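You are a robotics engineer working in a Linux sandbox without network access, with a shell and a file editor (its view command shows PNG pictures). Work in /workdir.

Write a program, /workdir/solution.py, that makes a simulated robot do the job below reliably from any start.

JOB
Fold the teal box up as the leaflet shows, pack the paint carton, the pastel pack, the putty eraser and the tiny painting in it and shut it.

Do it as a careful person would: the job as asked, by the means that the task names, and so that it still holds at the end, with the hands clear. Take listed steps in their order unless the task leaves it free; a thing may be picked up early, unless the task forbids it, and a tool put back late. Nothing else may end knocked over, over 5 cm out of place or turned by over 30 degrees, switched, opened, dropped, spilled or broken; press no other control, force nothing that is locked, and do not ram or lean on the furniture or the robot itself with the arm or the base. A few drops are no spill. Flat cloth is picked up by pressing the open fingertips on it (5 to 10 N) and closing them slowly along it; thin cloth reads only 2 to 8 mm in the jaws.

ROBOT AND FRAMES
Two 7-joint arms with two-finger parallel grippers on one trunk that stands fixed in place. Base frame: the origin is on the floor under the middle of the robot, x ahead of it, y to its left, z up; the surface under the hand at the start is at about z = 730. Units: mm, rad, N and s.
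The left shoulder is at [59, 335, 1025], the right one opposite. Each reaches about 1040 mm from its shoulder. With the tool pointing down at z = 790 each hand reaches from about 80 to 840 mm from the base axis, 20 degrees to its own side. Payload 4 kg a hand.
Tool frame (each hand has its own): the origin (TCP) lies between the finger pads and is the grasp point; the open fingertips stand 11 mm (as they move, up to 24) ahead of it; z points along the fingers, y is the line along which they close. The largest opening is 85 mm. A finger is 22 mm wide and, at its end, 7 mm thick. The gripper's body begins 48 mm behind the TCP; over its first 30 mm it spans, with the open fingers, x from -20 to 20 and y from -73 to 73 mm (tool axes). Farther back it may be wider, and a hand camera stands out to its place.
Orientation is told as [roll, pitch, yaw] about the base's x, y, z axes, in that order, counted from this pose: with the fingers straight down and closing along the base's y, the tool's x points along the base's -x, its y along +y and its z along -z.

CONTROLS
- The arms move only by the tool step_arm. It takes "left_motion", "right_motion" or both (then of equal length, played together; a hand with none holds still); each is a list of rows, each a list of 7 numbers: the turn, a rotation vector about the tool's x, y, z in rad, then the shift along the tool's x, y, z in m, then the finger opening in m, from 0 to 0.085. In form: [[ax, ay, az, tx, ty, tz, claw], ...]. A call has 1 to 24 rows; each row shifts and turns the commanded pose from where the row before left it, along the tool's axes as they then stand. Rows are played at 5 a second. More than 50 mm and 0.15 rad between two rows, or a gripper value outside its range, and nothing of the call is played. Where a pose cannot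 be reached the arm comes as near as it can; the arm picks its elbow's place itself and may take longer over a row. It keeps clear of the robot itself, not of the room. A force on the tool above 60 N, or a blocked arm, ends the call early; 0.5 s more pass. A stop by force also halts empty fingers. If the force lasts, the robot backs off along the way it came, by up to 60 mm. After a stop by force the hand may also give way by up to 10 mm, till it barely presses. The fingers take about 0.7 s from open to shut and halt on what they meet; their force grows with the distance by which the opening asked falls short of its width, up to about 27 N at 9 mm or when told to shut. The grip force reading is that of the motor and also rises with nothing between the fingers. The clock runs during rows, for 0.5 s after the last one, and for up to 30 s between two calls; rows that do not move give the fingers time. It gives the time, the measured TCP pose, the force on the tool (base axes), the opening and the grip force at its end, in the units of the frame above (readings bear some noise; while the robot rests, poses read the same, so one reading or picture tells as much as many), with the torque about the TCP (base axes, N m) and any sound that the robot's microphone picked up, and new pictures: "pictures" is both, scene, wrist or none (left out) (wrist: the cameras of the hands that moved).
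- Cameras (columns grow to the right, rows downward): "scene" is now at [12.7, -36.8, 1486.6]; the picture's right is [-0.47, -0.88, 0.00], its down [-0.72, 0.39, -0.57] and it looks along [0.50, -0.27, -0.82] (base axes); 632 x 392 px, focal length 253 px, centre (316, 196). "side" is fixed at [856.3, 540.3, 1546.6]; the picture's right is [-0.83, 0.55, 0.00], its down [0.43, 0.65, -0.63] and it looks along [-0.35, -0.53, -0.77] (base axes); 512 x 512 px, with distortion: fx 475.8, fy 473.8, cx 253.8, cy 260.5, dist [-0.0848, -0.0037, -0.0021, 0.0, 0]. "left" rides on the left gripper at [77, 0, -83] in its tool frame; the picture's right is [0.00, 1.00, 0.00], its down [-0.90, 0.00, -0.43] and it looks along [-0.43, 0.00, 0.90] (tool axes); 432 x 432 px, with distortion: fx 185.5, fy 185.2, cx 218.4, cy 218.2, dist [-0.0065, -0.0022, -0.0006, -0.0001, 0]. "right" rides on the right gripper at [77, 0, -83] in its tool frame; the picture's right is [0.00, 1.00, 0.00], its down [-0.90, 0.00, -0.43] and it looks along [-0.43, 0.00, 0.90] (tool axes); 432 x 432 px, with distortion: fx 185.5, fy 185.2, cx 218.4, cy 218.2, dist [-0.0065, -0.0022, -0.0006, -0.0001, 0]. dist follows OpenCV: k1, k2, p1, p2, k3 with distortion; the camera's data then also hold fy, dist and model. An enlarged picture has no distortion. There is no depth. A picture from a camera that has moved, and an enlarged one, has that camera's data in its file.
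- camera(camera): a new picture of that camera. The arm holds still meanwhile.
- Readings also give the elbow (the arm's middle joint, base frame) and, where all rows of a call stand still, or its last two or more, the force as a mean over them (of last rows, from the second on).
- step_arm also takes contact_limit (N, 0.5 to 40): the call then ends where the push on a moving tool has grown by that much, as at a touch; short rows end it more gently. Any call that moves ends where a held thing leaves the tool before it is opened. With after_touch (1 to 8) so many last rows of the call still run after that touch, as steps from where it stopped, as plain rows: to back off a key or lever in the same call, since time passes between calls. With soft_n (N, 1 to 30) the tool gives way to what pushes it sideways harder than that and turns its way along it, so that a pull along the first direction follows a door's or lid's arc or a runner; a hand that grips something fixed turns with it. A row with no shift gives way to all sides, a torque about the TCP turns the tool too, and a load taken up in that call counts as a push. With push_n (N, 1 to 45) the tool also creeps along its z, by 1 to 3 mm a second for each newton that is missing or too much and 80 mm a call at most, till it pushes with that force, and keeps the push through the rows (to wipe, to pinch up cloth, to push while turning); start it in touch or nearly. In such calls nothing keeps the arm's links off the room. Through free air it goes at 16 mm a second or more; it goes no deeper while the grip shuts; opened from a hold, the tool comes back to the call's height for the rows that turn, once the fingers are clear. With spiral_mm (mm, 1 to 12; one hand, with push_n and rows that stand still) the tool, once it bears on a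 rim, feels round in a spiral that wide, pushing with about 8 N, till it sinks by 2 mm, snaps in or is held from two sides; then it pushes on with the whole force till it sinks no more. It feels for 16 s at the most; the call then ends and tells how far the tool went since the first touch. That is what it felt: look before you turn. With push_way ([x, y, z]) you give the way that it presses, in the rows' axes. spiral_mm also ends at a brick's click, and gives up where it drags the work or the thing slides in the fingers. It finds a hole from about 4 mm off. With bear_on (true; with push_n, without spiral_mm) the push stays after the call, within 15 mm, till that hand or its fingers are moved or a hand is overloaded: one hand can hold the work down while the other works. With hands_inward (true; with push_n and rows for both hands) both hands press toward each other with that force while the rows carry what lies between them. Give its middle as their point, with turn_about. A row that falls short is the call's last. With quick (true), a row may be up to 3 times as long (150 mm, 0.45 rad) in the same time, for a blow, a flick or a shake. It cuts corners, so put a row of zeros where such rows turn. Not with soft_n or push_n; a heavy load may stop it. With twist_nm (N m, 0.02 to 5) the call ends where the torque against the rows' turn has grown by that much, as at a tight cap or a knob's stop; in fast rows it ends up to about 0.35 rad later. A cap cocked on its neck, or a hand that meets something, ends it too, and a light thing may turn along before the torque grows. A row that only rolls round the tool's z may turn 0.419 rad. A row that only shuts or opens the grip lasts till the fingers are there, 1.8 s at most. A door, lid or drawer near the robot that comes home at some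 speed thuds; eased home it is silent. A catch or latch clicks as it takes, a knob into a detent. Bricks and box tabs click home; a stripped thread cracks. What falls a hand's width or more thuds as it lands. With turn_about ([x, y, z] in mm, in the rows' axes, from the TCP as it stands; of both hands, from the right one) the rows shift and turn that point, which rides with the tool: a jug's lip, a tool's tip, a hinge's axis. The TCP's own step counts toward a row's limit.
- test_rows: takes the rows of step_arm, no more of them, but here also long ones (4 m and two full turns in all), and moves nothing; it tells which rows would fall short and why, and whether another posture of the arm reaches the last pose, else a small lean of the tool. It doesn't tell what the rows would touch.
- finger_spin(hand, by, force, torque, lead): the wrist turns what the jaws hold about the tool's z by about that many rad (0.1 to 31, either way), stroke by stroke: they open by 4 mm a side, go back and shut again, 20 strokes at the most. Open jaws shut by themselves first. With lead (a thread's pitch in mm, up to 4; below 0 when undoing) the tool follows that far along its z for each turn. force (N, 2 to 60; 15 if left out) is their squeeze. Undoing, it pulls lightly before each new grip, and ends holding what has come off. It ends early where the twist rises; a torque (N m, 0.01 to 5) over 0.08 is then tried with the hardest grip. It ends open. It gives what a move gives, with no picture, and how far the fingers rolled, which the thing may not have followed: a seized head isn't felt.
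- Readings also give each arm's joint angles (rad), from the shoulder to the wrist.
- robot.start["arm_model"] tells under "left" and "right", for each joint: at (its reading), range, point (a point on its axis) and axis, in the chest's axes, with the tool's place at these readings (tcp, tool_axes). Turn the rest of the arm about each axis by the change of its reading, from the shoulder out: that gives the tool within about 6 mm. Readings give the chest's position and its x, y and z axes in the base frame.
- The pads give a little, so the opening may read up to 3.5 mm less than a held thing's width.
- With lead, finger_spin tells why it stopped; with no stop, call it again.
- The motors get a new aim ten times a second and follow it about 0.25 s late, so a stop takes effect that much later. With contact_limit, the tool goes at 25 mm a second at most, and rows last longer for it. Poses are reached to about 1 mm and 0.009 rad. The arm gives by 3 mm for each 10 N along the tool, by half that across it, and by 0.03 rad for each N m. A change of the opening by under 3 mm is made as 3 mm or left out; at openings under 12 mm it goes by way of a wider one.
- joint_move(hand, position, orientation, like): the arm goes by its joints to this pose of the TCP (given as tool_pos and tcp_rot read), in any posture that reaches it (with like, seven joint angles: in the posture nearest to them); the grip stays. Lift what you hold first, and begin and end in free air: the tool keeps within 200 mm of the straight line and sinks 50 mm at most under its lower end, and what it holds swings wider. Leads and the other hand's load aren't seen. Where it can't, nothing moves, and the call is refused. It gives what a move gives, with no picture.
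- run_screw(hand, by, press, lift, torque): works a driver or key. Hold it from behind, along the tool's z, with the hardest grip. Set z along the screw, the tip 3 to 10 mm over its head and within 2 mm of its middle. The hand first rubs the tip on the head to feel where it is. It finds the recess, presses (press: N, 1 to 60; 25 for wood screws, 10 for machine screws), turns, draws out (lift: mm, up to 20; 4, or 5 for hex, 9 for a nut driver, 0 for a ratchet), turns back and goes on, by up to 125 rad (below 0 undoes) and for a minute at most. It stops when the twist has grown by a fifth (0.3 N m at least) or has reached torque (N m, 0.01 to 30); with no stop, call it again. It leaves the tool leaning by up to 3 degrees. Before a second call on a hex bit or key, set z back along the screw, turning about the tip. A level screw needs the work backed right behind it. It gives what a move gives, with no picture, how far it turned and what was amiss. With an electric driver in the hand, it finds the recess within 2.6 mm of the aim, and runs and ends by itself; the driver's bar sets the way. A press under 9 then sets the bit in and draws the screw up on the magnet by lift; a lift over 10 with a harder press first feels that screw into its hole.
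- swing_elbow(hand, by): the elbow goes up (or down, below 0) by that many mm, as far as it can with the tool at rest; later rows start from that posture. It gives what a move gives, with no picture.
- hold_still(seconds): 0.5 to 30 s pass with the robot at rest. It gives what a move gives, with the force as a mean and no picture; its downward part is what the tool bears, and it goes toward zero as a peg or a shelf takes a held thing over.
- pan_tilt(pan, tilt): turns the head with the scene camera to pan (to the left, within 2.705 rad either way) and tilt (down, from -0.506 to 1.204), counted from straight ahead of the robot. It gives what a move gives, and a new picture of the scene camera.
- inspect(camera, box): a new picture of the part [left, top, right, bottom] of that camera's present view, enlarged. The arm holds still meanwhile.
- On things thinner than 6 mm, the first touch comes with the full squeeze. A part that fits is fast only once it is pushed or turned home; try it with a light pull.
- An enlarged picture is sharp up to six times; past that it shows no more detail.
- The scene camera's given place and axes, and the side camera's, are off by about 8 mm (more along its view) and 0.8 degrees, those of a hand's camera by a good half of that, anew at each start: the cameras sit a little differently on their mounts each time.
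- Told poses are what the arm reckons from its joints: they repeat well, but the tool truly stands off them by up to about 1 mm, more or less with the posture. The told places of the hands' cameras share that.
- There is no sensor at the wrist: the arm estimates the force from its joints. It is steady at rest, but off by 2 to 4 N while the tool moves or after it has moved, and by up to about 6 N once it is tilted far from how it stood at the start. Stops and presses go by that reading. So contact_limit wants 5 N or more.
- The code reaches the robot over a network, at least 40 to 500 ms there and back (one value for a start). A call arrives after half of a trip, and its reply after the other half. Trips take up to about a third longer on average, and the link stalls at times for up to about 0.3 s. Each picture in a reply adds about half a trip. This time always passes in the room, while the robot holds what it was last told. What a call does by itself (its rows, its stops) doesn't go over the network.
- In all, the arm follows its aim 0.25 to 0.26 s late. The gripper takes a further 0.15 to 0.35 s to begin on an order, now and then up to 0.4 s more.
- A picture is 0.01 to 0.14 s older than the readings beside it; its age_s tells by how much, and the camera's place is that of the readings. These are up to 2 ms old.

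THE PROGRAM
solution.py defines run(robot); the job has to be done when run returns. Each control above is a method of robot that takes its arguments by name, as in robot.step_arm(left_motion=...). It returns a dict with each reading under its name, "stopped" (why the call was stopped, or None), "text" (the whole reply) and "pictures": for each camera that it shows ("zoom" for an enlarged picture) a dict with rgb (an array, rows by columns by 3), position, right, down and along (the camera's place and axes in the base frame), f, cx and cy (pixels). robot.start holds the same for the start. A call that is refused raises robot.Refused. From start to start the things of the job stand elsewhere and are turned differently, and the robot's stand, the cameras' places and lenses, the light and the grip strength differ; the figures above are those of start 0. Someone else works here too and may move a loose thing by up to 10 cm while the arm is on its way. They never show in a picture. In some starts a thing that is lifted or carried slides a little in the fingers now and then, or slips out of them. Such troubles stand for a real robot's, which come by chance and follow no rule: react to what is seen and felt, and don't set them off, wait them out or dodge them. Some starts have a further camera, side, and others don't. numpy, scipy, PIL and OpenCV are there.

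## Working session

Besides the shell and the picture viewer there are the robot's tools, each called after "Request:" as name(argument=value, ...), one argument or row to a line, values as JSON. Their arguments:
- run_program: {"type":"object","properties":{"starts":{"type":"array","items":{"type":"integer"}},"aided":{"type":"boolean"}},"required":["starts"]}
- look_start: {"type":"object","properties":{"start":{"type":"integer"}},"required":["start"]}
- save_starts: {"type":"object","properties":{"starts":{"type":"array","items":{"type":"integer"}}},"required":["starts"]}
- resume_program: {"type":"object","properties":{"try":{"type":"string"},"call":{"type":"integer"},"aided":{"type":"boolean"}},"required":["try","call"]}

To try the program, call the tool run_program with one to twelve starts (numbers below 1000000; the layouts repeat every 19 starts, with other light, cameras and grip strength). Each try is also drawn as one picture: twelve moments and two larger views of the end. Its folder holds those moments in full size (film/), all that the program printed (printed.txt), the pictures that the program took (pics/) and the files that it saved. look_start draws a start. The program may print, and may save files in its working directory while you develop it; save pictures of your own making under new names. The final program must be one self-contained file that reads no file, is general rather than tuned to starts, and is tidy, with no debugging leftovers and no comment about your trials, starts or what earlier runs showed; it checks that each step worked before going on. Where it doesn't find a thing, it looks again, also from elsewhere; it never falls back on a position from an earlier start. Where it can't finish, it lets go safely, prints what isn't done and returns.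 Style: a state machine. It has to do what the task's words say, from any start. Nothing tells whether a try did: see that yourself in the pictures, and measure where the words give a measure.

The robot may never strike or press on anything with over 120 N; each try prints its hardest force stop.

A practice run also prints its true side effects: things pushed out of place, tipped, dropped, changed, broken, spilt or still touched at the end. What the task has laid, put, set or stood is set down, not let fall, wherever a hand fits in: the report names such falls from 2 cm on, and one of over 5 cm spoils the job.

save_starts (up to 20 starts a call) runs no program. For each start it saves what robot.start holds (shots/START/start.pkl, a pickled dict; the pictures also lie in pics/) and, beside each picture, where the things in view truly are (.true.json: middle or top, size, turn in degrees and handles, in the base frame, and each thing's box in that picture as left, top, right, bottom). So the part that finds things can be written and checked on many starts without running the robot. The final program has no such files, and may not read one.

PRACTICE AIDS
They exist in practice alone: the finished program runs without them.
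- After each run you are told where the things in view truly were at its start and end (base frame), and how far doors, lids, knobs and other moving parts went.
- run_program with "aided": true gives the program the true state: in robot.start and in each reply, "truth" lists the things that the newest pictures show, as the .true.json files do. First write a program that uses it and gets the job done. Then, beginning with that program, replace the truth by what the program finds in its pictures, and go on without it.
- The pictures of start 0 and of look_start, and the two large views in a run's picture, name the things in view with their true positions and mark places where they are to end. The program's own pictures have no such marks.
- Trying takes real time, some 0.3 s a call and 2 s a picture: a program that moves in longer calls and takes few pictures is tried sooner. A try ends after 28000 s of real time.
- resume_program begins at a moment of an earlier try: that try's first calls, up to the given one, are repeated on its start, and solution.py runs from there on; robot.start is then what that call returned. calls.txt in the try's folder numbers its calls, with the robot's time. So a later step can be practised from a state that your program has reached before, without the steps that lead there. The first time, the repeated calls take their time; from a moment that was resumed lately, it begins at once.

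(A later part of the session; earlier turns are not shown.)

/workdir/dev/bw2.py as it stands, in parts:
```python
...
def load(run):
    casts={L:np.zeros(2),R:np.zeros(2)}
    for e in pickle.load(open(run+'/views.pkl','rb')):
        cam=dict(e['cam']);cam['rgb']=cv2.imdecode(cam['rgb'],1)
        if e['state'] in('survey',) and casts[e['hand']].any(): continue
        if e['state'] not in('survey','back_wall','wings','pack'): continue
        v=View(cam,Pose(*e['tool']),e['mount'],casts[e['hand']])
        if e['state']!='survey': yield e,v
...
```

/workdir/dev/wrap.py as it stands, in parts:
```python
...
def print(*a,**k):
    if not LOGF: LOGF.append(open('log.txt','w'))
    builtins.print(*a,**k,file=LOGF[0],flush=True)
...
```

```bash
cd /workdir; cat mont.py; python3 - <<'E'
from PIL import Image
ns=[479,491,510,512,514]
ims=[Image.open(f'runs/083_start961/pics/{n}_right.png') for n in ns]
W=Image.new('RGB',(432*3,432*2))
for i,im in enumerate(ims): W.paste(im,((i%3)*432,(i//3)*432))
W.save('pics/m961.png')
E
cat src/a_rig.py
```

```text
import sys,cv2,numpy as np,glob
# mont.py out ncols gain files...
out,n,gain=sys.argv[1],int(sys.argv[2]),float(sys.argv[3]);fs=sys.argv[4:]
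ims=[]
for f in fs:
    im=cv2.convertScaleAbs(cv2.imread(f),alpha=gain);cv2.putText(im,f.split('/')[-1][:-4],(3,14),0,.5,(0,255,255),1);ims.append(im)
H=max(i.shape[0] for i in ims);W=max(i.shape[1] for i in ims)
ims=[cv2.copyMakeBorder(i,0,H-i.shape[0],0,W-i.shape[1],0) for i in ims]
while len(ims)%n: ims.append(ims[0]*0)
cv2.imwrite(out,np.vstack([np.hstack(ims[i:i+n]) for i in range(0,len(ims),n)]))
"""Fold the teal box, pack the four art things in it and shut it.

The wrist cameras find the blank, the things and the free room on the table.
The blank is slid to a place that both arms reach and folded in the leaflet's
order: sides, front ears, front wall with its tabs, back ears, back wall and
wings. Then the things go in and the lid is shut with its flap tucked in.

One hand holds the box down while the other bends each crease well past its
angle, since card springs back. The inner wall and the flap are turned up a
little ahead of their turn, as handles for the walls that they hang on. Every
step is checked in a picture and done again where it fell short.

Units are mm, degrees and newtons. The box frame has its origin on the table
under the middle of the floor, u toward the right side and v toward the lid.
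"""
import re
from collections import Counter, namedtuple
from contextlib import suppress

import cv2
import numpy as np
from scipy import ndimage, optimize
from scipy.spatial.transform import Rotation

L, R = "left", "right"
X, Y, Z = np.eye(3)
Pose = namedtuple("Pose", "p axes width")


class GiveUp(Exception):
    """The job cannot be carried on."""


class Jam(Exception):
    """A move was stopped by force or fell short."""


class Slip(Exception):
    """A carried thing left the fingers."""


# ---------------------------------------------------------------- geometry

def vec(*values):
    return np.array(values, float)


def sin(angle):
    return np.sin(np.radians(angle))


def cos(angle):
    return np.cos(np.radians(angle))


def wrap(angle, period=360):
    return (angle + period / 2) % period - period / 2


def turn(axis, angle):
    return Rotation.from_rotvec(axis / np.linalg.norm(axis) * np.radians(angle)).as_matrix()


def down(yaw):
    """Tool axes with the fingers down; at yaw 0 the camera is on the robot's side."""
    return turn(Z, yaw) @ np.diag([-1.0, 1.0, -1.0])


def spin(start, end):
    """The rotation vector from one pose to another, in the axes of the first."""
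    return Rotation.from_matrix(start.axes.T @ end.axes).as_rotvec()


def between(start, end, part):
    """The pose part of the way from one to another, with the opening of the second."""
    return Pose(start.p + part * (end.p - start.p),
                start.axes @ Rotation.from_rotvec(part * spin(start, end)).as_matrix(), end.width)


def tip_length(width):
    """How far the fingertips stand ahead of the TCP at this opening."""
    return 24 - 57.15 * (0.9957 - np.sqrt(1 - (width / 114.3 - 0.0924) ** 2))


FINGERS = np.array([(x, y * (7 if z > -7 else 12), z)
                    for x in (-11, 11) for y in (-1, 1) for z in np.arange(-40, 0.1, 0.5)])
FINGERTIPS = FINGERS[FINGERS[:, 2] == 0]
HAND_OUTLINE = np.array([(-52, -45, 0), (-52, 45, 0), (-20, -70, 0), (-20, 70, 0), (20, -70, 0),
                         (20, 70, 0), (95, -30, 0), (95, 30, 0)])


def lead(axes, way):
    """How far the shut fingertips stand out from their middle in a direction."""
    return (FINGERTIPS @ axes.T @ way).max()


class Frame:
    """A frame that lies flat on the table."""

    def __init__(self, x, y, yaw, z):
        self.origin = vec(x, y, z)
        self.yaw = yaw
        self.axes = turn(Z, yaw)

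    def to_base(self, points):
        return self.origin + np.asarray(points, float) @ self.axes.T

    def from_base(self, points):
        return (np.asarray(points, float) - self.origin) @ self.axes

    def moved(self, dx=0, dy=0, dyaw=0):
        x, y, z = self.origin
        return Frame(x + dx, y + dy, self.yaw + dyaw, z)

    def within(self, u, v, yaw):
        """Another flat frame, given in this one."""
        x, y, z = self.to_base((u, v, 0))
        return Frame(x, y, self.yaw + yaw, z)

    def tip(self, point, axes, width=0):
        """The pose that puts the middle of the fingertips at a point of this frame."""
        axes = self.axes @ axes
        return Pose(self.to_base(point) - axes[:, 2] * tip_length(width), axes, width)


# ---------------------------------------------------------------- the arms

SHOULDER = {L: vec(60, 335, 1025), R: vec(60, -335, 1025)}
YAW_RANGE = {L: (-70, 250), R: (20, 340)}
WRIST_LENGTH = 310
WRIST_RANGE = (258, 722)


def reach_margin(hand, pose):
    """By how much the wrist lies within the shell that it can reach."""
    wrist = pose.p - WRIST_LENGTH * pose.axes[:, 2]
    distance = np.linalg.norm(wrist - SHOULDER[hand])
    return min(distance - WRIST_RANGE[0], WRIST_RANGE[1] - distance)


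def leaned(hand, pose, axis=None, limit=25):
    """The pose, leaned about its fingertips as little as brings it within reach.

    Without an axis it leans toward the shoulder or away from it.
    """
    length = tip_length(pose.width)
    tip = pose.p + length * pose.axes[:, 2]
    axis = np.cross(Z, tip - SHOULDER[hand]) if axis is None else axis
    best = pose
    for lean in sorted(range(-limit, limit + 1), key=abs):
        axes = turn(axis, lean) @ pose.axes
        option = Pose(tip - length * axes[:, 2], axes, pose.width)
        if reach_margin(hand, option) > reach_margin(hand, best):
            best = option
        if reach_margin(hand, best) >= 0:
            break
    return best


def hand_yaw(hand, axes):
    """The tool's yaw, counted within the range of that hand's last joint."""
    middle = np.mean(YAW_RANGE[hand])
    return middle + wrap(np.degrees(np.arctan2(-axes[1, 0], -axes[0, 0])) - middle)


class Rig:
    """Both arms, driven by absolute poses."""

    def __init__(self, robot):
        self.robot = robot
        self.state = robot.start
        self.aim = {}
        self.carrying = False
        self.clicks = 0
        for hand in (L, R):
            self.aim[hand] = self.pose(hand)._replace(width=min(85, self.width(hand)))

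    def note(self, reply):
        self.state = reply
        self.clicks += "".join(re.findall("heard:.*", reply["text"])).count("click")

    def width(self, hand):
        return self.state[hand + "_width"]

    def force(self, hand):
        return np.array(self.state[hand + "_wrist_force"], float)

    def pose(self, hand):
        axes = Rotation.from_euler("xyz", self.state[hand + "_tcp_rot"]).as_matrix() @ down(0)
        return Pose(np.array(self.state[hand + "_tool_pos"], float), axes, self.width(hand))

    def fingertips(self, hand):
        pose = self.pose(hand)
        return pose.p + pose.axes[:, 2] * tip_length(pose.width)

    def sync(self, hand):
        """Take the measured pose for the commanded one."""
        self.aim[hand] = self.pose(hand)._replace(width=self.aim[hand].width)

    def subdivide(self, paths, step, swing):
        """Cut the paths of the hands into steps short enough for a row each."""
        last = {hand: self.aim[hand] for hand in paths}
        steps = []
        for goals in zip(*paths.values()):
            goals = dict(zip(paths, goals))
            need = max(max(np.linalg.norm(goals[h].p - last[h].p) / step,
                           np.linalg.norm(spin(last[h], goals[h])) / np.radians(swing))
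                       for h in paths)
            count = max(1, int(np.ceil(need - 1e-6)))
            for part in np.arange(1, count + 1) / count:
                steps.append({h: between(last[h], goals[h], part) for h in paths})
            last = goals
        return steps

    def rows(self, hand, poses):
        rows, last = [], self.aim[hand]
        for pose in poses:
            shift = last.axes.T @ (pose.p - last.p) / 1000
            opening = np.clip(pose.width, 0, 85) / 1000
            rows.append([float(x) for x in (*spin(last, pose), *shift, opening)])
            last = pose
        return rows

    def play(self, paths, step=40, swing=7.5, settle=1, **options):
        """Move the hands through their poses together. True if a touch ended the move."""
        steps = self.subdivide(paths, step, swing)
        steps += steps[-1:] * settle
        while steps:
            batch, steps = steps[:24], steps[24:]
            motions = {h + "_motion": self.rows(h, [s[h] for s in batch]) for h in paths}
            self.note(self.robot.step_arm(**motions, **options))
            self.aim.update(batch[-1])
            stopped = self.state["stopped"] or ""
            short = re.search(r"out of reach.*?row (\d+).*?short by ([\d.]+)", self.state["text"])
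            if stopped or short or "push_n" in options:
                for hand in paths:
                    self.sync(hand)
            if "as much as was asked" in stopped:
                return True
            if "left the tool" in stopped:
                if self.carrying:
                    self.carrying = False
                    raise Slip()
                row = re.search(r"row (\d+)", stopped)
                rest = batch[int(row[1]) - 1 if row else -1:]
            elif stopped or (short and float(short[2]) > 10):
                raise Jam(stopped or "a pose is out of reach")
            elif short:
                rest = batch[int(short[1]):]
            else:
                continue
            steps = self.subdivide({h: [s[h] for s in rest + steps] for h in paths}, step, swing)
        return False

    def go(self, hand, *poses, **options):
        return self.play({hand: poses}, **options)

    def shift(self, hand, by, **options):
        aim = self.aim[hand]
        return self.go(hand, aim._replace(p=aim.p + by), **options)

    def grip(self, hand, width, settle=3):
        self.go(hand, self.aim[hand]._replace(width=width), settle=settle)

    def wait(self, seconds):
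        self.note(self.robot.hold_still(seconds=seconds))

    def travel(self, hand, goal, height):
        """Go up to a height, across while turning the way the wrist can, and down."""
        self.sync(hand)
        start = self.aim[hand]
        above = [vec(*pose.p[:2], max(pose.p[2], height)) for pose in (start, goal)]
        yaws = [hand_yaw(hand, pose.axes) for pose in (start, goal)]
        path = [start._replace(p=above[0])]
        if abs(yaws[1] - yaws[0]) > 120:
            path.append(Pose(np.mean(above, axis=0), down(np.mean(yaws)), goal.width))
        path.append(goal._replace(p=above[1]))
        self.go(hand, *(leaned(hand, pose) for pose in path), goal)

    def take_posture(self, hand, pose, joints):
        """Go to a pose in free air, in the posture nearest to these joint angles."""
        angles = Rotation.from_matrix(pose.axes @ down(0).T).as_euler("xyz")
        self.note(self.robot.joint_move(hand=hand, position=pose.p.tolist(),
                                        orientation=angles.tolist(), like=list(joints)))
        self.sync(hand)

    def picture(self, hand):
        return self.robot.camera(camera=hand)["pictures"][hand]
```

View /workdir/pics/m961.png

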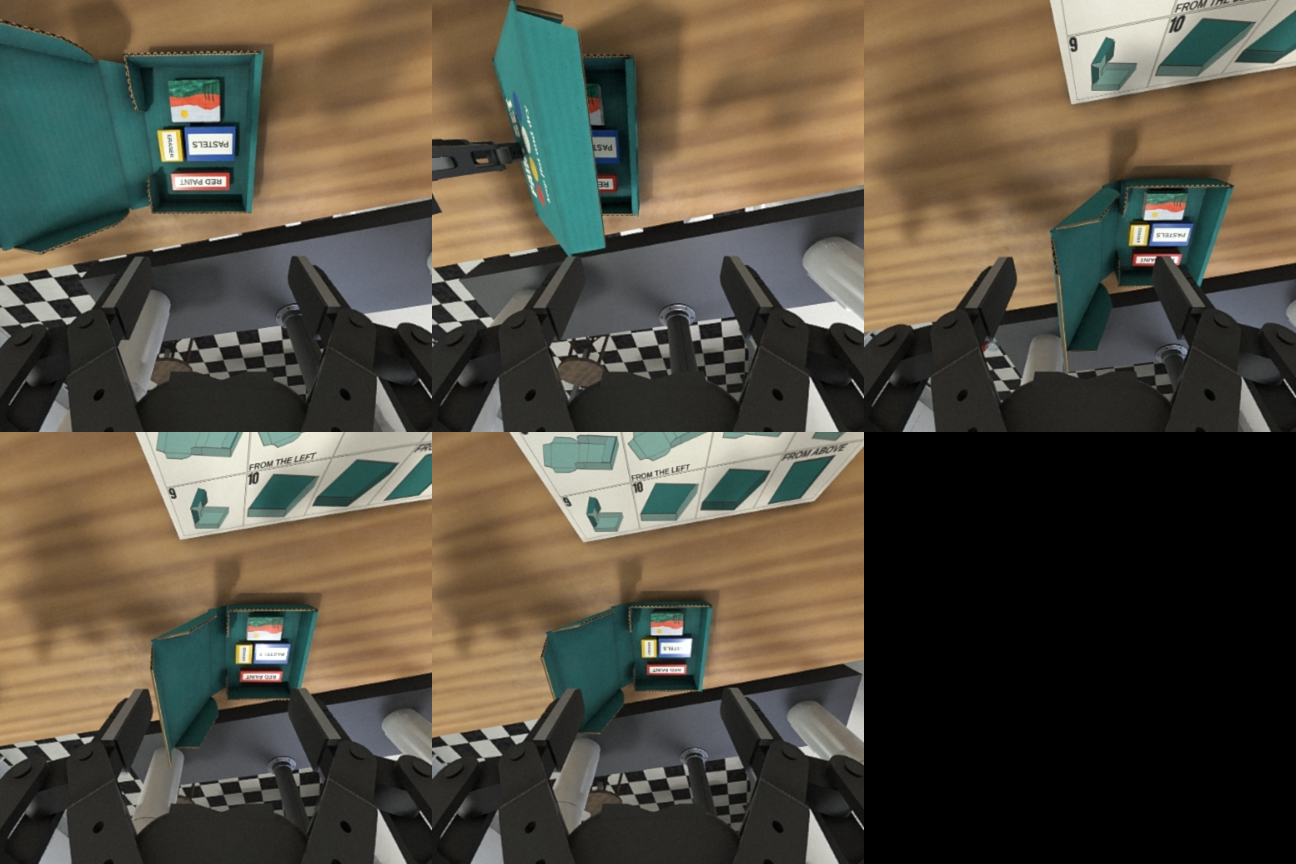

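```bash
cd /workdir; cat build.sh; cat dev/wrap.py; ./build.sh dev ""
```

```text
#!/bin/bash
# build.sh final | dev [python lines] ; SNAP=file resumes
cd /workdir
if [ "$1" = final ]; then cat src/*.py > solution.py; else
cat src/*.py dev/wrap.py > solution.py; echo "$2" >> solution.py
[ -n "$SNAP" ] && echo "RESUME='$(base64 -w0 $SNAP)'" >> solution.py; fi
python3 -c "import ast;ast.parse(open('solution.py').read())" && python3 -c "exec(open('solution.py').read())"


# ================= DEV WRAPPER
import pickle, base64, traceback, zlib, builtins
LOGF=[]
def print(*a,**k):
    if not LOGF: LOGF.append(open('log.txt','w'))
    builtins.print(*a,**k,file=LOGF[0],flush=True)
np.set_printoptions(precision=1, suppress=True, linewidth=200)
PIV={'back wall':(0,81.5),'front wall':(0,-81.6),'right side':(101.5,0),'left side':(-101.5,0)}
TN={'lid flap':'flap','left lid wing':'left wing','right lid wing':'right wing'}
AB=lambda n:{'lid':'LID','flap':'FL'}.get(n) or ''.join(w[0] for w in n.split()).upper()+('g' if 'wing' in n else '')
class D: truth={};ang={};frame=None;log=[];old={};rob=None;ncall=0;things={}
def absorb(r):
    th={x['name']:x for x in r.get('truth',[])};D.truth=th
    for n,x in th.items():
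        if 'now' in x: D.ang[TN.get(n[9:],n[9:])]=x['now']
        if n in THINGS: D.things[n]=x
    D.frame=None
    if 'teal box' in th:
        b=th['teal box'];P=[b['centre'][:2]];M=[(0,0)]
        for n,m in PIV.items():
            if 'teal box '+n in th: P.append(th['teal box '+n]['pivot'][:2]);M.append(m)
        P=np.array(P);M=np.array(M,float);yaw=b['yaw']
        if len(P)>2:
            p=P-P.mean(0);m=M-M.mean(0);yaw=np.degrees(np.arctan2((m[:,0]*p[:,1]-m[:,1]*p[:,0]).sum(),(m*p).sum()))
        D.frame=Frame(*(P.mean(0)-turn(Z,yaw)[:2,:2]@M.mean(0)),yaw,730)
def changes():
    s=' '.join(f'{AB(n)}={a:.0f}' for n,a in D.ang.items() if abs(a-D.old.get(n,0))>1.5)
    D.old.update({n:a for n,a in D.ang.items() if abs(a-D.old.get(n,0))>1.5});return s
class Spy:
    def __init__(s,r): s._r=r;s.start=r.start;s.Refused=r.Refused
    def __getattr__(s,n):
        f=getattr(s._r,n)
        def g(**k):
            D.ncall+=1
            try: r=f(**k)
            except s.Refused as e: print('\n   REFUSED',D.ncall,n,str(e)[:200]);raise
            if 'truth' in r and r.get('pictures'): absorb(r)
            if r.get('stopped') and 'as much as' not in r['stopped'] and ('left the tool' not in r['stopped'] or D.state in('pick','put')): print('\n   STOP',D.ncall,r['stopped'][:150])
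            for l in r['text'].split('\n'):
                if l and n not in('camera','inspect') and not l.startswith(('time','left_','right_','chest','head','left joints','right joints','stopped','stops so')): print('\n   NOTE',D.ncall,l[:200])
            return r
        return g
_view=Eyes.view;_track=Eyes.track;_measure=Eyes.measure;_spot=Eyes.spot
def view(s,hand):
    v=_view(s,hand)
    D.log.append(dict(call=D.ncall,hand=hand,cam={k:(x if k!='rgb' else cv2.imencode('.png',x)[1]) for k,x in v.camera.items()},tool=tuple(s.rig.pose(hand)),mount=v.mount.copy(),est=(*s.box.frame.origin,s.box.frame.yaw),angles=dict(s.box.angles),true=None if D.frame is None else (*D.frame.origin,D.frame.yaw),tang=dict(D.ang),things=dict(D.things),state=D.state))
    return v
def err(f):
    return 'no truth' if D.frame is None else f'err {D.frame.from_base(f.origin)[:2]} {wrap(f.yaw-D.frame.yaw):.1f}'
def track(s,v,unknown=()):
    D.log[-1]['unknown']=dict(unknown)
    f0=s.box.frame;ok=_track(s,v,unknown);f=s.box.frame
    print(f'\n  #{D.ncall} {"" if ok>0.5 else "FAIL "}sh {max(fit_frame([v],s.box,unknown=x,reaches=(3,))[1] for x in ((),unknown)):.2f} mv {f0.from_base(f.origin)[:2]} {err(f)} | {changes()} |',end='')
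    return ok
def measure(s,v,name,*a,**k):
    _measure(s,v,name,*a,**k);fresh='teal box '+{b:a for a,b in TN.items()}.get(name,name) in D.truth
    print(f' {AB(name)} {s.box.angles[name]:.0f}/{D.ang.get(name,0):.0f}{"" if fresh else "?"}',end='')
_fit=fit_thing;_find=find_thing
def terr(name,f):
    t=D.things.get(name)
    return '' if f is None or t is None else f"e{f.from_base([*t['centre'][:2],0])[:2]} {wrap(f.yaw-t['yaw'],180):.0f}{'' if name in D.truth else '?'}"
def find_thing(*a):
    D.quiet=True;r=_find(*a);D.quiet=False;D.q=max(D.q,r[1]);return r
def fit_thing(v,th,f0,*a):
    f,q=_fit(v,th,f0,*a)
    if not D.quiet: n=[k for k in THINGS if THINGS[k] is th][0];print(f' [{n[:6]} q{q:.2f} off{f0.from_base(f.origin)[:2]} {terr(n,f)}]',end='')
    return f,q
D.quiet=False
def spot(s,views,name,least):
    D.q=0;ok=_spot(s,views,name,least)
    if ok or least<0.6: print(f' <{name[:6]} q{D.q:.2f} {terr(name,s.things[name]) if ok else "MISS"}>',end='')
    return ok
Eyes.view=view;Eyes.track=track;Eyes.measure=measure;Eyes.spot=spot
def show(rig,fr,tag):
    print(f'\n  {tag:>11} #{D.ncall}',*(f"{h[0]} {fr.from_base(rig.fingertips(h))} F{rig.force(h)@fr.axes} w{rig.width(h):.0f} el{rig.state[h+'_elbow'][1]:.0f} |" for h in(L,R)),end=' ')
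def traced(name):
    f=getattr(Folder,name)
    def g(s,*a,**k):
        r=f(s,*a,**k);show(s.rig,s.frame,name)
        if 'wing' in name: print('q',*(f'{x:.2f}' for x in s.rig.state['left_joint angles']),end='')
        if PEEK and name in PEEK: D.rob.camera(camera='scene');print(changes(),'' if D.frame is None else s.frame.from_base(D.frame.origin)[:2],end='')
        return r
    setattr(Folder,name,g)
_lift=Folder.lift
def lift(s,hand,name,axes,angle):
    play=s.rig.play;out=PANELS[name].out;h=PANELS[name].hinge;log=[]
    def spy(*a,**k):
        r=play(*a,**k);t=s.frame.from_base(s.rig.fingertips(hand));F=s.rig.force(hand)@s.frame.axes
        log.append(f'({(t-h)@out-span(name)-lead(axes,-out):.1f},{t[2]:.1f} F{F@out:.0f},{F[2]:.0f})');return r
    s.rig.play=spy
    try: _lift(s,hand,name,axes,angle)
    finally: del s.rig.play
    if LIFTLOG: print('\n   lift',*log[1:-1],end='')
Folder.lift=lift;LIFTLOG=True
def tracep(name):
    f=getattr(Packer,name)
    def g(s,*a,**k):
        print(f' ({name} z{s.rig.fingertips(R)[2]-730:.1f} w{s.rig.width(R):.1f} g{s.rig.state["right_gripper_force"]:.0f})',end='');return f(s,*a,**k)
    setattr(Packer,name,g)
tracep('leave');tracep('check_grip')
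def snapshot(job):
    e=job.eyes;f=lambda fr:(*fr.origin[:2],fr.yaw,fr.origin[2])
    return zlib.compress(pickle.dumps(dict(job={k:v for k,v in vars(job).items() if k not in('rig','eyes','folder','packer')},mounts=e.mounts,frame=f(e.box.frame),angles=e.box.angles,things={n:f(x) for n,x in e.things.items()},room=None if e.room is None else {k:(v.astype(np.int16) if isinstance(v,np.ndarray) else v) for k,v in vars(e.room).items()},w={h:job.rig.aim[h].width for h in(L,R)},ang=D.ang,ncall=D.ncall,state=D.state)))
def restore(job,blob):
    d=pickle.loads(zlib.decompress(base64.b64decode(blob)));e=job.eyes;vars(job).update(d['job']);e.mounts=d['mounts'];e.box=Box(Frame(*d['frame']),d['angles']);e.things={n:Frame(*x) for n,x in d['things'].items()}
    if d['room']: e.room=Room.__new__(Room);vars(e.room).update({k:(v.astype(float) if isinstance(v,np.ndarray) else v) for k,v in d['room'].items()})
    for h in(L,R): job.rig.aim[h]=job.rig.aim[h]._replace(width=d['w'][h])
    D.ang=d['ang'];D.ncall=d['ncall'];return d['state']
def run(robot):
    D.rob=robot=Spy(robot);absorb(robot.start)
    for n in TRACE: traced(n)
    job=Job(robot);D.state='survey'
    if RESUME: D.state=restore(job,RESUME)
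    try:
        while D.state not in('done',STOP_AT):
            open(f'snap_{D.ncall:04d}_{D.state}.bin','wb').write(snapshot(job))
            print(f'\n== {D.state} #{D.ncall} t{job.rig.state["time"]:.0f}',end='')
            if job.visits[D.state]>MAXV: break
            D.state=job.step(D.state)
        open(f'snap_{D.ncall:04d}_{D.state}.bin','wb').write(snapshot(job))
    except GiveUp as e: print('\nGIVEUP',e);job.hands_off()
    except Exception: print('\n'+'\n'.join(l for l in traceback.format_exc().split('\n') if '^^' not in l)[-700:])
    print('\nEND',D.state,f'#{D.ncall} t{job.rig.state["time"]:.0f}',' '.join(f'{AB(n)}={a:.0f}' for n,a in D.ang.items()))
    pickle.dump(D.log,open('views.pkl','wb'))
    t=open('log.txt').read();builtins.print(t[t.rindex('\nEND')+1:].strip(),'|',' '.join(f'{k}{v}' for k,v in job.visits.items()),'| stops',t.count('STOP '),'err' if 'File "' in t else '',*re.findall('GIVEUP.*',t))
AID_FRAME=AID_ANGLE=True;RESUME=None;STOP_AT=None;MAXV=40
TRACE='come_to_wing leave_wing push_along pinch raise_front roll_front seat_front press_front raise_back push_back set_back roll_lid tuck_flap press_lid'.split()
PEEK='roll_front seat_front press_front raise_back push_back set_back roll_lid tuck_flap'.split()
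```

Request:
run_program(
  starts=[961],
  aided=true,
)

```text
start 961: the program ran to its end; ended at 1175 s after 469 calls; force stops 1, the hardest at 71 N; side effects: none; picture: runs/084_start961/film.png
truly, at the start (base frame, mm): teal box middle [397.0, 15.0, 731.0], turned -2.0 degrees; paint carton middle [353.0, -354.0, 740.0], turned -177.0 degrees; teal box inside top [397.0, 17.0, 733.0], turned -2.0 degrees; pastel pack middle [300.0, -237.0, 739.0], turned 62.0 degrees; putty eraser middle [406.0, -223.0, 738.0], turned -170.0 degrees; tiny painting middle [624.0, -404.0, 738.0], turned 60.0 degrees; teal box front wall middle [393.0, -91.0, 731.0], turned to -0.0 degrees (shut 90.0, open 0.0); teal box wall top middle [392.0, -118.0, 731.0], turned to -0.0 degrees (shut 90.0, open 0.0); teal box left side middle [271.0, 20.0, 731.0], turned to 0.0 degrees (shut 90.0, open 0.0); teal box left front ear middle [268.0, -88.0, 731.0], turned to -0.0 degrees (shut 90.0, open 0.0); teal box inner wall middle [391.0, -145.0, 731.0], turned to -0.0 degrees (shut 90.0, open 0.0); teal box back wall middle [401.0, 121.0, 731.0], turned to -0.0 degrees (shut 90.0, open 0.0); teal box right side middle [523.0, 10.0, 731.0], turned to 0.0 degrees (shut 90.0, open 0.0); teal box right front ear middle [518.0, -97.0, 731.0], turned to -0.0 degrees (shut 90.0, open 0.0); teal box left back ear middle [276.0, 125.0, 731.0], turned to 0.0 degrees (shut 90.0, open 0.0); teal box right back ear middle [526.0, 115.0, 731.0], turned to 0.0 degrees (shut 90.0, open 0.0)
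truly, at the end (base frame, mm): teal box middle [384.0, 112.0, 731.0], turned -11.0 degrees; paint carton middle [329.0, 122.0, 743.0], turned 79.0 degrees; teal box inside top [384.0, 114.0, 733.0], turned -11.0 degrees; pastel pack middle [381.0, 90.0, 742.0], turned 79.0 degrees; putty eraser middle [391.0, 155.0, 741.0], turned 169.0 degrees; tiny painting middle [440.0, 101.0, 741.0], turned 78.0 degrees; teal box wall top middle [368.0, 35.0, 780.0], turned to 86.9 degrees (shut 90.0, open 0.0); teal box right front ear middle [439.0, 21.0, 756.0], turned to 89.6 degrees (shut 90.0, open 0.0); teal box front wall middle [367.0, 32.0, 756.0], turned to 89.4 degrees (shut 90.0, open 0.0); teal box inner wall middle [369.0, 39.0, 756.0], turned to 92.3 degrees (shut 90.0, open 0.0); teal box lid flap middle [370.0, 44.0, 758.0], turned to 86.4 degrees (shut 90.0, open 0.0); teal box left front ear middle [297.0, 50.0, 756.0], turned to 89.6 degrees (shut 90.0, open 0.0); box leaflet middle [679.0, -93.0, 863.0], turned -94.0 degrees; teal box lid middle [385.0, 119.0, 779.0], turned to 93.2 degrees (shut 90.0, open 0.0); teal box right side middle [483.0, 92.0, 756.0], turned to 89.9 degrees (shut 90.0, open 0.0); teal box right lid wing middle [479.0, 97.0, 760.0], turned to 90.3 degrees (shut 90.0, open 0.0)
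truly, parts that move: teal box front wall turns from 90 (shut) to 0 (open) degrees: -0 at the start, -0.1 to 90.7 on the way, 89.4 at the end; teal box wall top turns from 90 (shut) to 0 (open) degrees: -0 at the start, -0 to 90.3 on the way, 86.9 at the end; teal box left side turns from 90 (shut) to 0 (open) degrees: 0 at the start, 0 to 145.9 on the way, 89.2 at the end; teal box left front ear turns from 90 (shut) to 0 (open) degrees: -0 at the start, -27.5 to 144.7 on the way, 89.6 at the end; teal box inner wall turns from 90 (shut) to 0 (open) degrees: -0 at the start, -0 to 124.6 on the way, 92.3 at the end; teal box back wall turns from 90 (shut) to 0 (open) degrees: -0 at the start, -0.4 to 90.7 on the way, 87.4 at the end; teal box right side turns from 90 (shut) to 0 (open) degrees: 0 at the start, 0 to 142.9 on the way, 89.9 at the end; teal box right front ear turns from 90 (shut) to 0 (open) degrees: -0 at the start, -19.1 to 144 on the way, 89.6 at the end
END done #469 t1175 FW=89 WT=87 LS=89 LFE=90 IW=92 BW=87 RS=90 RFE=90 LBE=89 RBE=89 FL=86 RWg=90 LID=93 LWg=87 | survey1 place2 sides5 front_ears3 front_wall3 roll1 tabs1 back_ears3 flap2 back_wall2 wing_room1 wings5 pack7 pick7 put6 shut1 | stops 3
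```

```bash
cd /workdir; cut -c1-260 runs/084_start961/log.txt | grep -v "^   lift"
```

```text
== survey #0 t0 <paint  q0.83 e[-1.5 -0.4] 0> <pastel q0.87 e[0. 0.] 1> <putty  q0.85 e[-2.   0.2] -3> <tiny p q0.84 e[-0.3  2.7] 1>
== place #31 t68
  #40 sh 1.00 mv [ 0.  -0.7] err [0.9 0. ] -0.1 |  |
== place #40 t90
== sides #40 t90
  #43 sh 0.93 mv [ 0.1 -0. ] err [1. 0.] -0.1 |  |
  #47 sh 0.93 mv [ 0.3 -0.3] err [ 1.3 -0.3] -0.0 |  |
  #58 sh 0.97 mv [-0.7  0.4] err [ 0.7 -0.1] 0.0 | RS=34 | RS 31/34
== sides #58 t129
  #67 sh 0.95 mv [-0.1  0.2] err [0.6 0.1] -0.0 | RS=85 RFE=-8 RBE=-8 | RS 84/85 RFE -7/-8 RBE -7/-8
== sides #67 t162
  #74 sh 0.96 mv [ 0.4 -3.1] err [ 0.7 -0.1] -0.3 |  |
  #78 sh 0.97 mv [0.3 0.5] err [ 1.  -0.1] -0.1 |  |
  #87 sh 0.96 mv [1.2 0.4] err [ 1.1 -0.1] -0.1 | LS=36 | LS 33/36
== sides #87 t200
  #96 sh 0.95 mv [0.6 0.1] err [ 0.7 -0.1] -0.2 | LS=87 LFE=-13 LBE=-13 | LS 86/87 LFE -13/-13 LBE -13/-13
== sides #96 t231
== front_ears #96 t231
  #103 sh 0.91 mv [-1.4 -2.5] err [0.7 0.1] 0.0 |  |
  #107 sh 0.90 mv [-0.4 -0.2] err [ 0.3 -0.1] 0.0 |  |
  #116 sh 0.89 mv [0.5 0.1] err [0.8 0. ] 0.1 | RS=77 RFE=85 | RS 76/77 RFE 86/85
  #125 sh 0.90 mv [-0.3 -0.3] err [0.8 0. ] -0.1 | RS=85 | RS 85/85
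== front_ears #125 t310
  #134 sh 0.92 mv [0.  0.1] err [0.6 0.3] 0.2 | LS=71 LFE=85 | LS 70/71 LFE 86/85
  #143 sh 0.92 mv [ 1.4 -0.4] err [0.9 0.3] 0.0 | LS=87 | LS 87/87
== front_ears #143 t365
== front_wall #143 t365
  #157 sh 0.93 mv [0.2 2.4] err [0.9 0.5] 0.1 |  | IW 38/-0?
== front_wall #157 t391
        pinch #162 l [ 0.4 49.2  8.6] F[ 1.8  0.9 40.1] w86 el506 | r [   0.5 -136.6   12.1] F[-0.5 -2.8  1.3] w3 el-43 | 
  raise_front #166 l [ 0.3 48.8  8.6] F[ 1.7  0.5 40. ] w86 el506 | r [  0.6 -99.4 124.1] F[ 0.7  0.7 -3. ] w50 el8 | 
  #168 sh 0.90 mv [ 0.2 -0.6] err [1.2 0.2] 0.0 | FW=36 WT=2 | FW 41/36 IW 39/-0?
== front_wall #168 t417
== roll #168 t417
   roll_front #175 l [ 0.  49.3  8.7] F[ 1.7  0.2 39.9] w86 el506 | r [ 45.2 -78.6  15.1] F[ 1.8 -0.2  3.9] w10 el-24 | FW=91 WT=56 LFE=90 IW=123 RS=88 RFE=90 [-1.2 -0.2]
   STOP 182 stopped in row 8 (left hand): the force on the tool passed its limit at 71 N (the readings are from after the stop); the commanded pose is now the mea

   NOTE 182 left hand out of reach, approached as far as the arm can: row 8 (row 8: joint 4 at its end (1 is at the shoulder); short by 0.0 mm and 0.0 rad)

   NOTE 182 heard: click, click

   NOTE 183 left hand out of reach, approached as far as the arm can: row 1 (row 1: joint 4 at its end (1 is at the shoulder); short by 0.0 mm and 0.0 rad)

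   NOTE 184 left hand out of reach, approached as far as the arm can: row 1 (row 1: joint 4 at its end (1 is at the shoulder); short by 1.0 mm and 0.0 rad)

   NOTE 185 left hand out of reach, approached as far as the arm can: row 1 (row 1: joint 4 at its end (1 is at the shoulder); short by 1.0 mm and 0.0 rad)

   NOTE 186 left hand out of reach, approached as far as the arm can: row 1 (row 1: joint 4 at its end (1 is at the shoulder); short by 1.0 mm and 0.0 rad)

   NOTE 187 left hand out of reach, approached as far as the arm can: row 1 (row 1: joint 4 at its end (1 is at the shoulder); short by 1.0 mm and 0.0 rad)

   NOTE 188 left hand out of reach, approached as far as the arm can: row 1 (row 1: joint 4 at its end (1 is at the shoulder); short by 1.0 mm and 0.0 rad)

   NOTE 189 left hand out of reach, approached as far as the arm can: row 1 (row 1: joint 4 at its end (1 is at the shoulder); short by 1.0 mm and 0.0 rad)

   NOTE 190 left hand out of reach, approached as far as the arm can: row 1 (row 1: joint 4 at its end (1 is at the shoulder); short by 1.0 mm and 0.0 rad)

   NOTE 191 left hand out of reach, approached as far as the arm can: row 1 (row 1: joint 4 at its end (1 is at the shoulder); short by 1.0 mm and 0.0 rad)

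   NOTE 192 left hand out of reach, approached as far as the arm can: row 1 (row 1: joint 4 at its end (1 is at the shoulder); short by 1.0 mm and 0.0 rad)

   NOTE 193 left hand out of reach, approached as far as the arm can: row 1 (row 1: joint 4 at its end (1 is at the shoulder); short by 1.0 mm and 0.0 rad)

   NOTE 198 left hand out of reach, approached as far as the arm can: row 1 (row 1: joint 4 at its end (1 is at the shoulder); short by 3.0 mm and 0.017 rad)

   seat_front #199 l [-41.2 -81.1  83.2] F[ 2.  -2.3 -1.5] w0 el339 | r [ 46.1 -78.1  77.6] F[-0.1  1.6 -0.4] w30 el-47 | WT=89 LS=89 IW=90 RS=89 [0.8 1. ]
== tabs #201 t488
  #203 sh 0.91 mv [2.1 0.5] err [ 1.3 -0.5] 0.1 |  | FW 88/89
  press_front #209 l [-72.1 393.4 258.2] F[ 0.3 -0.   1.3] w85 el381 | r [ -3.6 -81.5  79.9] F[ 0.9  0.9 -1.4] w0 el-4 |  [-4.  -3.8]
  #212 sh 0.94 mv [-2.9 -4. ] err [ 1.1 -0.2] 0.1 |  | FW 88/89
== back_ears #212 t517
  #215 sh 0.81 mv [-0.9  0.1] err [ 0.2 -0.2] -0.2 |  |
  #219 sh 0.80 mv [-0.1  0.6] err [0.2 0.4] -0.3 |  |
  #228 sh 0.77 mv [-0.1  0.2] err [0.1 0.6] -0.3 | RBE=88 | RBE 88/88
== back_ears #228 t560
  #237 sh 0.80 mv [ 0.  -0.1] err [0.2 0.4] -0.3 | LBE=88 | LBE 88/88
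== back_ears #237 t591
== flap #237 t591
  #243 sh 0.89 mv [-1.4 -3.3] err [0.3 0.4] -0.6 |  |
  #247 sh 0.82 mv [0.1 0.8] err [-0.4  0.6] -0.2 |  |
  #257 sh 0.82 mv [ 0.1 -0.2] err [-0.3  0.3] -0.1 | FL=42 | FL 40/42
== flap #257 t629
== back_wall #257 t629
  #264 sh 0.79 mv [-0.2 -3.8] err [ 0.2 -0.1] -0.2 |  |
  #268 sh 0.78 mv [0.5 0.3] err [ 0.5 -0.1] -0.1 |  |
        pinch #271 l [  2.4 283.3  12.9] F[3.7 0.4 0.7] w3 el604 | r [ -0.1 -25.3   7. ] F[-0.3 -1.3 30.9] w86 el-26 | 
   raise_back #276 l [  1.4 254.8 167.5] F[ 1.1 -1.8  0.7] w60 el572 | r [ -0.4 -24.8   7.2] F[-0.9 -0.1 30.7] w86 el-26 | FL=48 [-0.8  0.6]
    push_back #282 l [-0.8 83.8 58.6] F[ 3.9 -0.5  4.5] w0 el630 | r [  0.1 -27.    7. ] F[-1.3 -1.7 28.6] w86 el-26 | BW=88 LBE=90 LID=4 [-0.2 -2.4]
     set_back #287 l [  0.4 340.4 150.3] F[ 2.3 -4.4  0.9] w0 el589 | r [  0.2 -27.1   6.9] F[-1.3 -1.5 28.6] w86 el-26 | BW=45 LBE=88 [-0.2 -2.7]
  #291 sh 0.62 mv [ 0.4 -6. ] err [ 0.6 -3.5] -0.1 |  | LID 14/4? BW 43/45
== back_wall #291 t718
== wing_room #291 t718
== wings #295 t728
  #298 sh 0.78 mv [-0.8  0.5] err [ 0.9 -2.2] -0.3 | LID=12 | BW 43/45?
  #302 sh 0.60 mv [0.8 0.3] err [ 1.3 -1.9] -0.0 |  |
  come_to_wing #305 l [124.4 177.2 127.5] F[ 1.9 -4.3  1.8] w45 el484 | r [ -0.2 -24.    7.1] F[-0.7 -0.8 40.1] w86 el-33 | q -0.43 1.03 -0.62 1.12 0.03 1.52 0.22
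   leave_wing #311 l [126.5 186.9 252.5] F[ 0.6 -1.   1. ] w40 el423 | r [  0.1 -23.6   7.1] F[-0.   0.2 39.7] w86 el-33 | q -0.39 0.58 -0.83 1.38 0.43 1.35 0.77
  #313 sh 0.54 mv [0.2 0.7] err [ 0.5 -1.8] 0.3 |  | BW 43/45 RWg 52/0?
== wings #313 t780
  come_to_wing #316 l [142.4 169.9 123.7] F[ 3.1 -3.   1.4] w40 el512 | r [ -0.  -24.2   7. ] F[ 0.2  0.2 40. ] w86 el-33 | q -0.55 0.93 -0.70 1.36 0.00 1.18 0.23
   leave_wing #323 l [129.9 202.6 250.4] F[ 1.3 -0.8  1.1] w62 el396 | r [ -0.2 -24.    7. ] F[ 0.5  0.7 39.5] w86 el-33 | q -0.29 0.54 -0.57 1.38 0.29 1.31 0.02
  #326 FAIL sh 0.47 mv [0. 0.] err [ 0.8 -2. ] 0.2 |  | BW 44/45 RWg 90/0?
== wings #326 t824
  come_to_wing #328 l [-124.2  176.3  127.8] F[ 1.8 -2.2  1.3] w45 el727 | r [ -0.2 -24.    7. ] F[ 0.1  0.5 39.1] w86 el-33 | q -1.66 1.27 -1.75 2.44 0.91 0.90 2.58
   leave_wing #334 l [-122.9  178.8  251.6] F[ 1.5 -2.8  1.7] w40 el587 | r [ -0.3 -23.9   6.9] F[ 0.2  0.2 39.7] w86 el-33 | q -1.75 0.69 -2.01 2.16 0.37 1.12 1.84
  #336 FAIL sh 0.48 mv [0. 0.] err [ 1.  -2.1] 0.0 |  | BW 42/45 LWg 56/0?
== wings #336 t859
  come_to_wing #338 l [-143.   171.8  122.4] F[ 1.2 -2.9  1.5] w40 el737 | r [ -0.3 -23.9   6.9] F[-0.   0.6 38.9] w86 el-33 | q -1.48 1.33 -1.74 2.29 0.81 1.15 2.59
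   leave_wing #344 l [-126.   196.   249.3] F[ 1.6 -3.2 -0.8] w62 el721 | r [  0.1 -23.9   7.1] F[ 0.6  0.8 39.2] w86 el-33 | q -1.66 1.22 -2.10 2.16 0.58 1.26 2.61
  #346 FAIL sh 0.49 mv [0. 0.] err [ 0.5 -1.8] 0.3 |  | BW 42/44 LWg 88/0?
== wings #346 t894
== pack #350 t904
  #352 sh 0.84 mv [-1.  -1.5] err [ 0.6 -0.3] 0.1 | FL=45 LWg=86 | BW 40/44?
== pick #352 t907 <putty  q0.82 e[-0.6 -0.4] -1> <paint  q0.78 e[-1.1 -0.9] 0>
== put #357 t920
   STOP 359 stopped in row 18 (right hand): the held thing left the tool; the commanded pose is now the measured one

== pack #359 t926
  #361 sh 0.84 mv [-0.  -0.2] err [ 0.6 -0.5] 0.2 | RWg=91 | BW 41/43?
== pick #361 t930 <paint  q0.77 e[-1.2  1.4] 0>
== put #366 t943 (check_grip z41.4 w28.1 g26) [paint  q0.37 off[ 0.2 -1. ] e[-0.6  0.6] 1] (leave z9.8 w28.1 g26)
== pack #374 t960
  #376 sh 0.83 mv [ 0.1 -0.1] err [ 0.7 -0.6] 0.4 |  | BW 42/43? [paint  q0.84 off[1.9 0.9] e[-2.3 -0.6] -0]
== pick #376 t963 <pastel q0.86 e[-1.2  2.2] 0>
== put #381 t977 (check_grip z42.0 w48.0 g26) [pastel q0.47 off[-1.2 -1.8] e[-0.3  1.8] -0]
   STOP 385 stopped in row 5 (right hand): the held thing left the tool; the commanded pose is now the measured one

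== pack #385 t983
  #387 sh 0.82 mv [-0.   0.1] err [ 0.7 -0.4] 0.4 |  | BW 42/43? [paint  q0.83 off[1.4 0.8] e[-2.  -0.6] -1]
== pick #387 t987 <pastel q0.86 e[-0.9  1.9] -0>
== pick #389 t991 <pastel q0.83 e[-1.4  2.3] 0>
== put #394 t1001 (check_grip z40.2 w48.0 g26) [pastel q0.46 off[ 0.5 -2.5] e[-1.3  1.8] -1] (leave z8.4 w48.0 g26)
== pack #402 t1018
  #404 sh 0.85 mv [ 0.1 -0.1] err [ 0.8 -0.5] 0.2 |  | BW 40/43? [paint  q0.86 off[0.2 1.6] e[-0.9 -1.2] 1] [pastel q0.89 off[-1.8 -1.4] e[0.  0.8] -1]
== pick #404 t1022 <putty  q0.75 e[-2.   0.3] -2>
== put #409 t1034 (check_grip z40.6 w45.1 g26) [putty  q0.52 off[1.5 0.3] e[-1.8 -0.9] -1] (leave z9.6 w45.1 g26)
== pack #417 t1051
  #419 sh 0.80 mv [-0.   0.1] err [ 0.8 -0.4] 0.2 |  | BW 40/43? [paint  q0.82 off[0.8 1.2] e[-1.6 -0.9] -0] [pastel q0.72 off[-5.7 -2.1] e[3.8 1.4] 0] [putty  q0.58 off[-1.   2.4] e[-1.5 -2.7] -0]
== pick #419 t1055 <tiny p q0.85 e[-1.1 -0.1] 0>
== put #424 t1068 (check_grip z41.3 w70.0 g26) [tiny p q0.52 off[ 1.3 -1.3] e[-1.9  1. ] -0] (leave z9.7 w70.0 g26)
== pack #432 t1086
  #434 sh 0.81 mv [ 0.3 -0.1] err [ 1.1 -0.4] 0.2 |  | BW 40/43? [paint  q0.80 off[1.8 1.4] e[-2.5 -0.8] -1] [pastel q0.53 off[-5.9 -1.1] e[4.1 0.7] 1] [putty  q0.57 off[-1.6  2.8] e[-1.2 -3. ] -0] [tiny p q0.66 off[ 1.2 -0.8] e[-0.5  0.6] -0]
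== shut #434 t1089
    push_back #440 l [-0.1 83.1 58. ] F[ 3.3 -1.5  2.4] w0 el649 | r [  0.3 -93.1  38.5] F[0.4 0.9 1. ] w0 el-78 | BW=89 LBE=90 LID=16 [-1.2  0.3]
     roll_lid #443 l [-0.1 48.7 59.4] F[ 1.2 -0.2  1.9] w84 el448 | r [  0.7 -94.4  38.5] F[-0.8 -2.9  0.8] w0 el-79 | WT=87 IW=92 RBE=91 LID=63 [-0.8 -1.7]
  #448 sh 0.85 mv [-0.3 -8.1] err [0.5 4.1] -0.3 | LID=65 LWg=87 | LID 66/65
    tuck_flap #459 l [ 0.1 46.6 46.4] F[ 1.8 -1.7  5.3] w79 el311 | r [ -0.3 -92.7  55. ] F[ 0.7  0.6 -1. ] w0 el-20 | BW=87 FL=90 LID=88 [-0.6 -1.8]
    press_lid #465 l [ -0.1  66.3 104.8] F[ 0.2 -2.3  0. ] w78 el333 | r [ -0.4 -54.6 109.1] F[ 0.7 -0.2 -0.4] w0 el-26 | 
  #468 sh 0.79 mv [ 0.7 -0.5] err [1.4 1.3] 0.2 | FL=86 LID=93 | LID 90/93
END done #469 t1175 FW=89 WT=87 LS=89 LFE=90 IW=92 BW=87 RS=90 RFE=90 LBE=89 RBE=89 FL=86 RWg=90 LID=93 LWg=87
```

```bash
cd /workdir; grep -n "camera\|hold_still\|joint" runs/083_start961/calls.txt | awk '{printf "%s:%s:%s ", $1,$2,$4}' | sed 's/[0-9]*:\([0-9]*:[0-9.]*:\)/\1/g'; echo; ls runs/083_start961/pics/*.png | xargs -n1 basename | tr '\n' ' '; echo; python3 - <<'E'
import json,glob
for f in sorted(glob.glob('/workdir/runs/083_start961/pics/*.json')):
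    d=json.load(open(f)); 
    if 'position' in d: print(f.split('/')[-1][:-5],[round(x) for x in d['position']],end=' | ')
E
```

```text
5:8.7:joint_move 6:12.3:joint_move 8:14.2:camera 9:14.5:camera 11:17.5:camera 12:17.8:camera 17:33.8:camera 19:38.2:camera 22:45.7:camera 25:53.4:camera 27:57.4:camera 29:61.4:camera 40:91.6:camera 43:98.9:camera 47:107.1:camera 58:131.6:camera 63:156.5:hold_still 67:165.5:camera 74:176.9:camera 78:184.7:camera 87:203.7:camera 98:224.6:camera 103:247.6:hold_still 107:254.8:camera 114:270.1:camera 118:278.6:camera 123:302.9:hold_still 127:311.0:camera 132:326.1:hold_still 136:333.4:camera 141:357.8:hold_still 145:366.0:camera 150:381.2:hold_still 154:388.4:camera 156:393.5:joint_move 166:411.4:camera 168:415.2:joint_move 173:431.9:hold_still 177:438.0:camera 179:442.8:joint_move 192:484.9:hold_still 199:499.9:camera 203:519.3:hold_still 207:526.5:camera 210:533.3:camera 214:541.9:camera 219:564.6:hold_still 223:570.8:camera 228:594.1:hold_still 232:600.7:camera 238:610.8:camera 242:620.5:camera 252:638.8:camera 259:651.4:camera 263:659.2:camera 279:712.5:hold_still 283:725.4:camera 290:739.1:camera 294:747.1:camera 300:774.5:hold_still 305:786.9:camera 313:818.6:hold_still 318:831.6:camera 323:855.0:hold_still 328:865.8:camera 333:889.3:hold_still 338:900.1:camera 344:926.6:hold_still 348:935.1:camera 354:948.2:camera 356:953.2:camera 363:969.5:camera 365:974.2:camera 367:976.5:camera 373:988.4:camera 380:1004.9:camera 382:1010.7:camera 388:1022.4:camera 395:1038.9:camera 397:1043.7:camera 403:1055.0:camera 410:1072.1:camera 412:1078.1:camera 418:1091.2:camera 425:1106.2:camera 437:1143.6:camera 450:1177.1:hold_still 455:1188.7:camera 457:1191.0:camera 459:1193.2:camera 
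000_left.png 000_right.png 000_scene.png 000_side.png 010_left.png 011_right.png 013_left.png 014_right.png 021_left.png 024_left.png 028_left.png 032_right.png 035_right.png 037_right.png 053_left.png 057_left.png 062_left.png 077_left.png 089_left.png 097_left.png 102_left.png 112_left.png 125_left.png 135_left.png 143_right.png 148_right.png 158_right.png 168_right.png 179_right.png 189_right.png 202_right.png 214_right.png 238_right.png 247_right.png 250_left.png 254_left.png 264_left.png 274_left.png 281_left.png 285_left.png 295_left.png 303_left.png 307_left.png 329_left.png 336_left.png 340_left.png 352_left.png 366_left.png 377_left.png 388_left.png 398_left.png 405_right.png 407_right.png 414_right.png 416_right.png 418_right.png 425_right.png 432_right.png 434_right.png 440_right.png 447_right.png 450_right.png 456_right.png 463_right.png 465_right.png 471_right.png 479_right.png 491_right.png 510_right.png 512_right.png 514_right.png 
000_left [299, -15, 1113] | 000_right [343, -472, 1045] | 000_scene [16, -15, 1482] | 000_side [201, 737, 1399] | 010_left [470, 342, 1163] | 011_right [471, -381, 1176] | 013_left [471, 152, 1162] | 014_right [470, -127, 1163] | 021_left [399, 121, 1012] | 024_left [389, 132, 1083] | 028_left [411, 132, 1124] | 032_right [400, 22, 1014] | 035_right [412, 32, 1124] | 037_right [400, 46, 1084] | 053_left [402, 198, 1114] | 057_left [384, 220, 1058] | 062_left [384, 220, 1059] | 077_left [384, 221, 1058] | 089_left [383, 222, 1057] | 097_left [383, 221, 1058] | 102_left [382, 219, 1058] | 112_left [381, 219, 1058] | 125_left [384, 220, 1057] | 135_left [386, 219, 1058] | 143_right [411, 133, 1059] | 148_right [409, 131, 1060] | 158_right [408, 130, 1059] | 168_right [408, 131, 1058] | 179_right [408, 132, 1059] | 189_right [409, 130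, 1060] | 202_right [410, 131, 1058] | 214_right [410, 133, 1059] | 238_right [410, 132, 1059] | 247_right [408, 132, 1060] | 250_left [392, 284, 1058] | 254_left [392, 284, 1058] | 264_left [391, 285, 1058] | 274_left [393, 285, 1058] | 281_left [420, 427, 1058] | 285_left [420, 424, 1058] | 295_left [418, 424, 1058] | 303_left [391, 282, 1058] | 307_left [391, 279, 1058] | 329_left [390, 280, 1133] | 336_left [391, 277, 1132] | 340_left [391, 278, 1133] | 352_left [390, 276, 1133] | 366_left [391, 277, 1134] | 377_left [390, 276, 1133] | 388_left [392, 275, 1133] | 398_left [391, 277, 1134] | 405_right [396, 92, 1059] | 407_right [433, -350, 923] | 414_right [392, 90, 1060] | 416_right [358, -170, 923] | 418_right [377, -196, 924] | 425_right [331, -108, 879] | 432_right [392, 90, 1060] | 434_right [265, -304, 925] | 440_right [329, -108, 877] | 447_right [393, 91, 1059] | 450_right [418, -299, 924] | 456_right [282, -97, 877] | 463_right [392, 91, 1059] | 465_right [693, -442, 925] | 471_right [471, -59, 872] | 479_right [393, 88, 1058] | 491_right [368, -27, 1058] | 510_right [560, 113, 1061] | 512_right [550, 66, 1115] | 514_right [537, 6, 1144] | 
```

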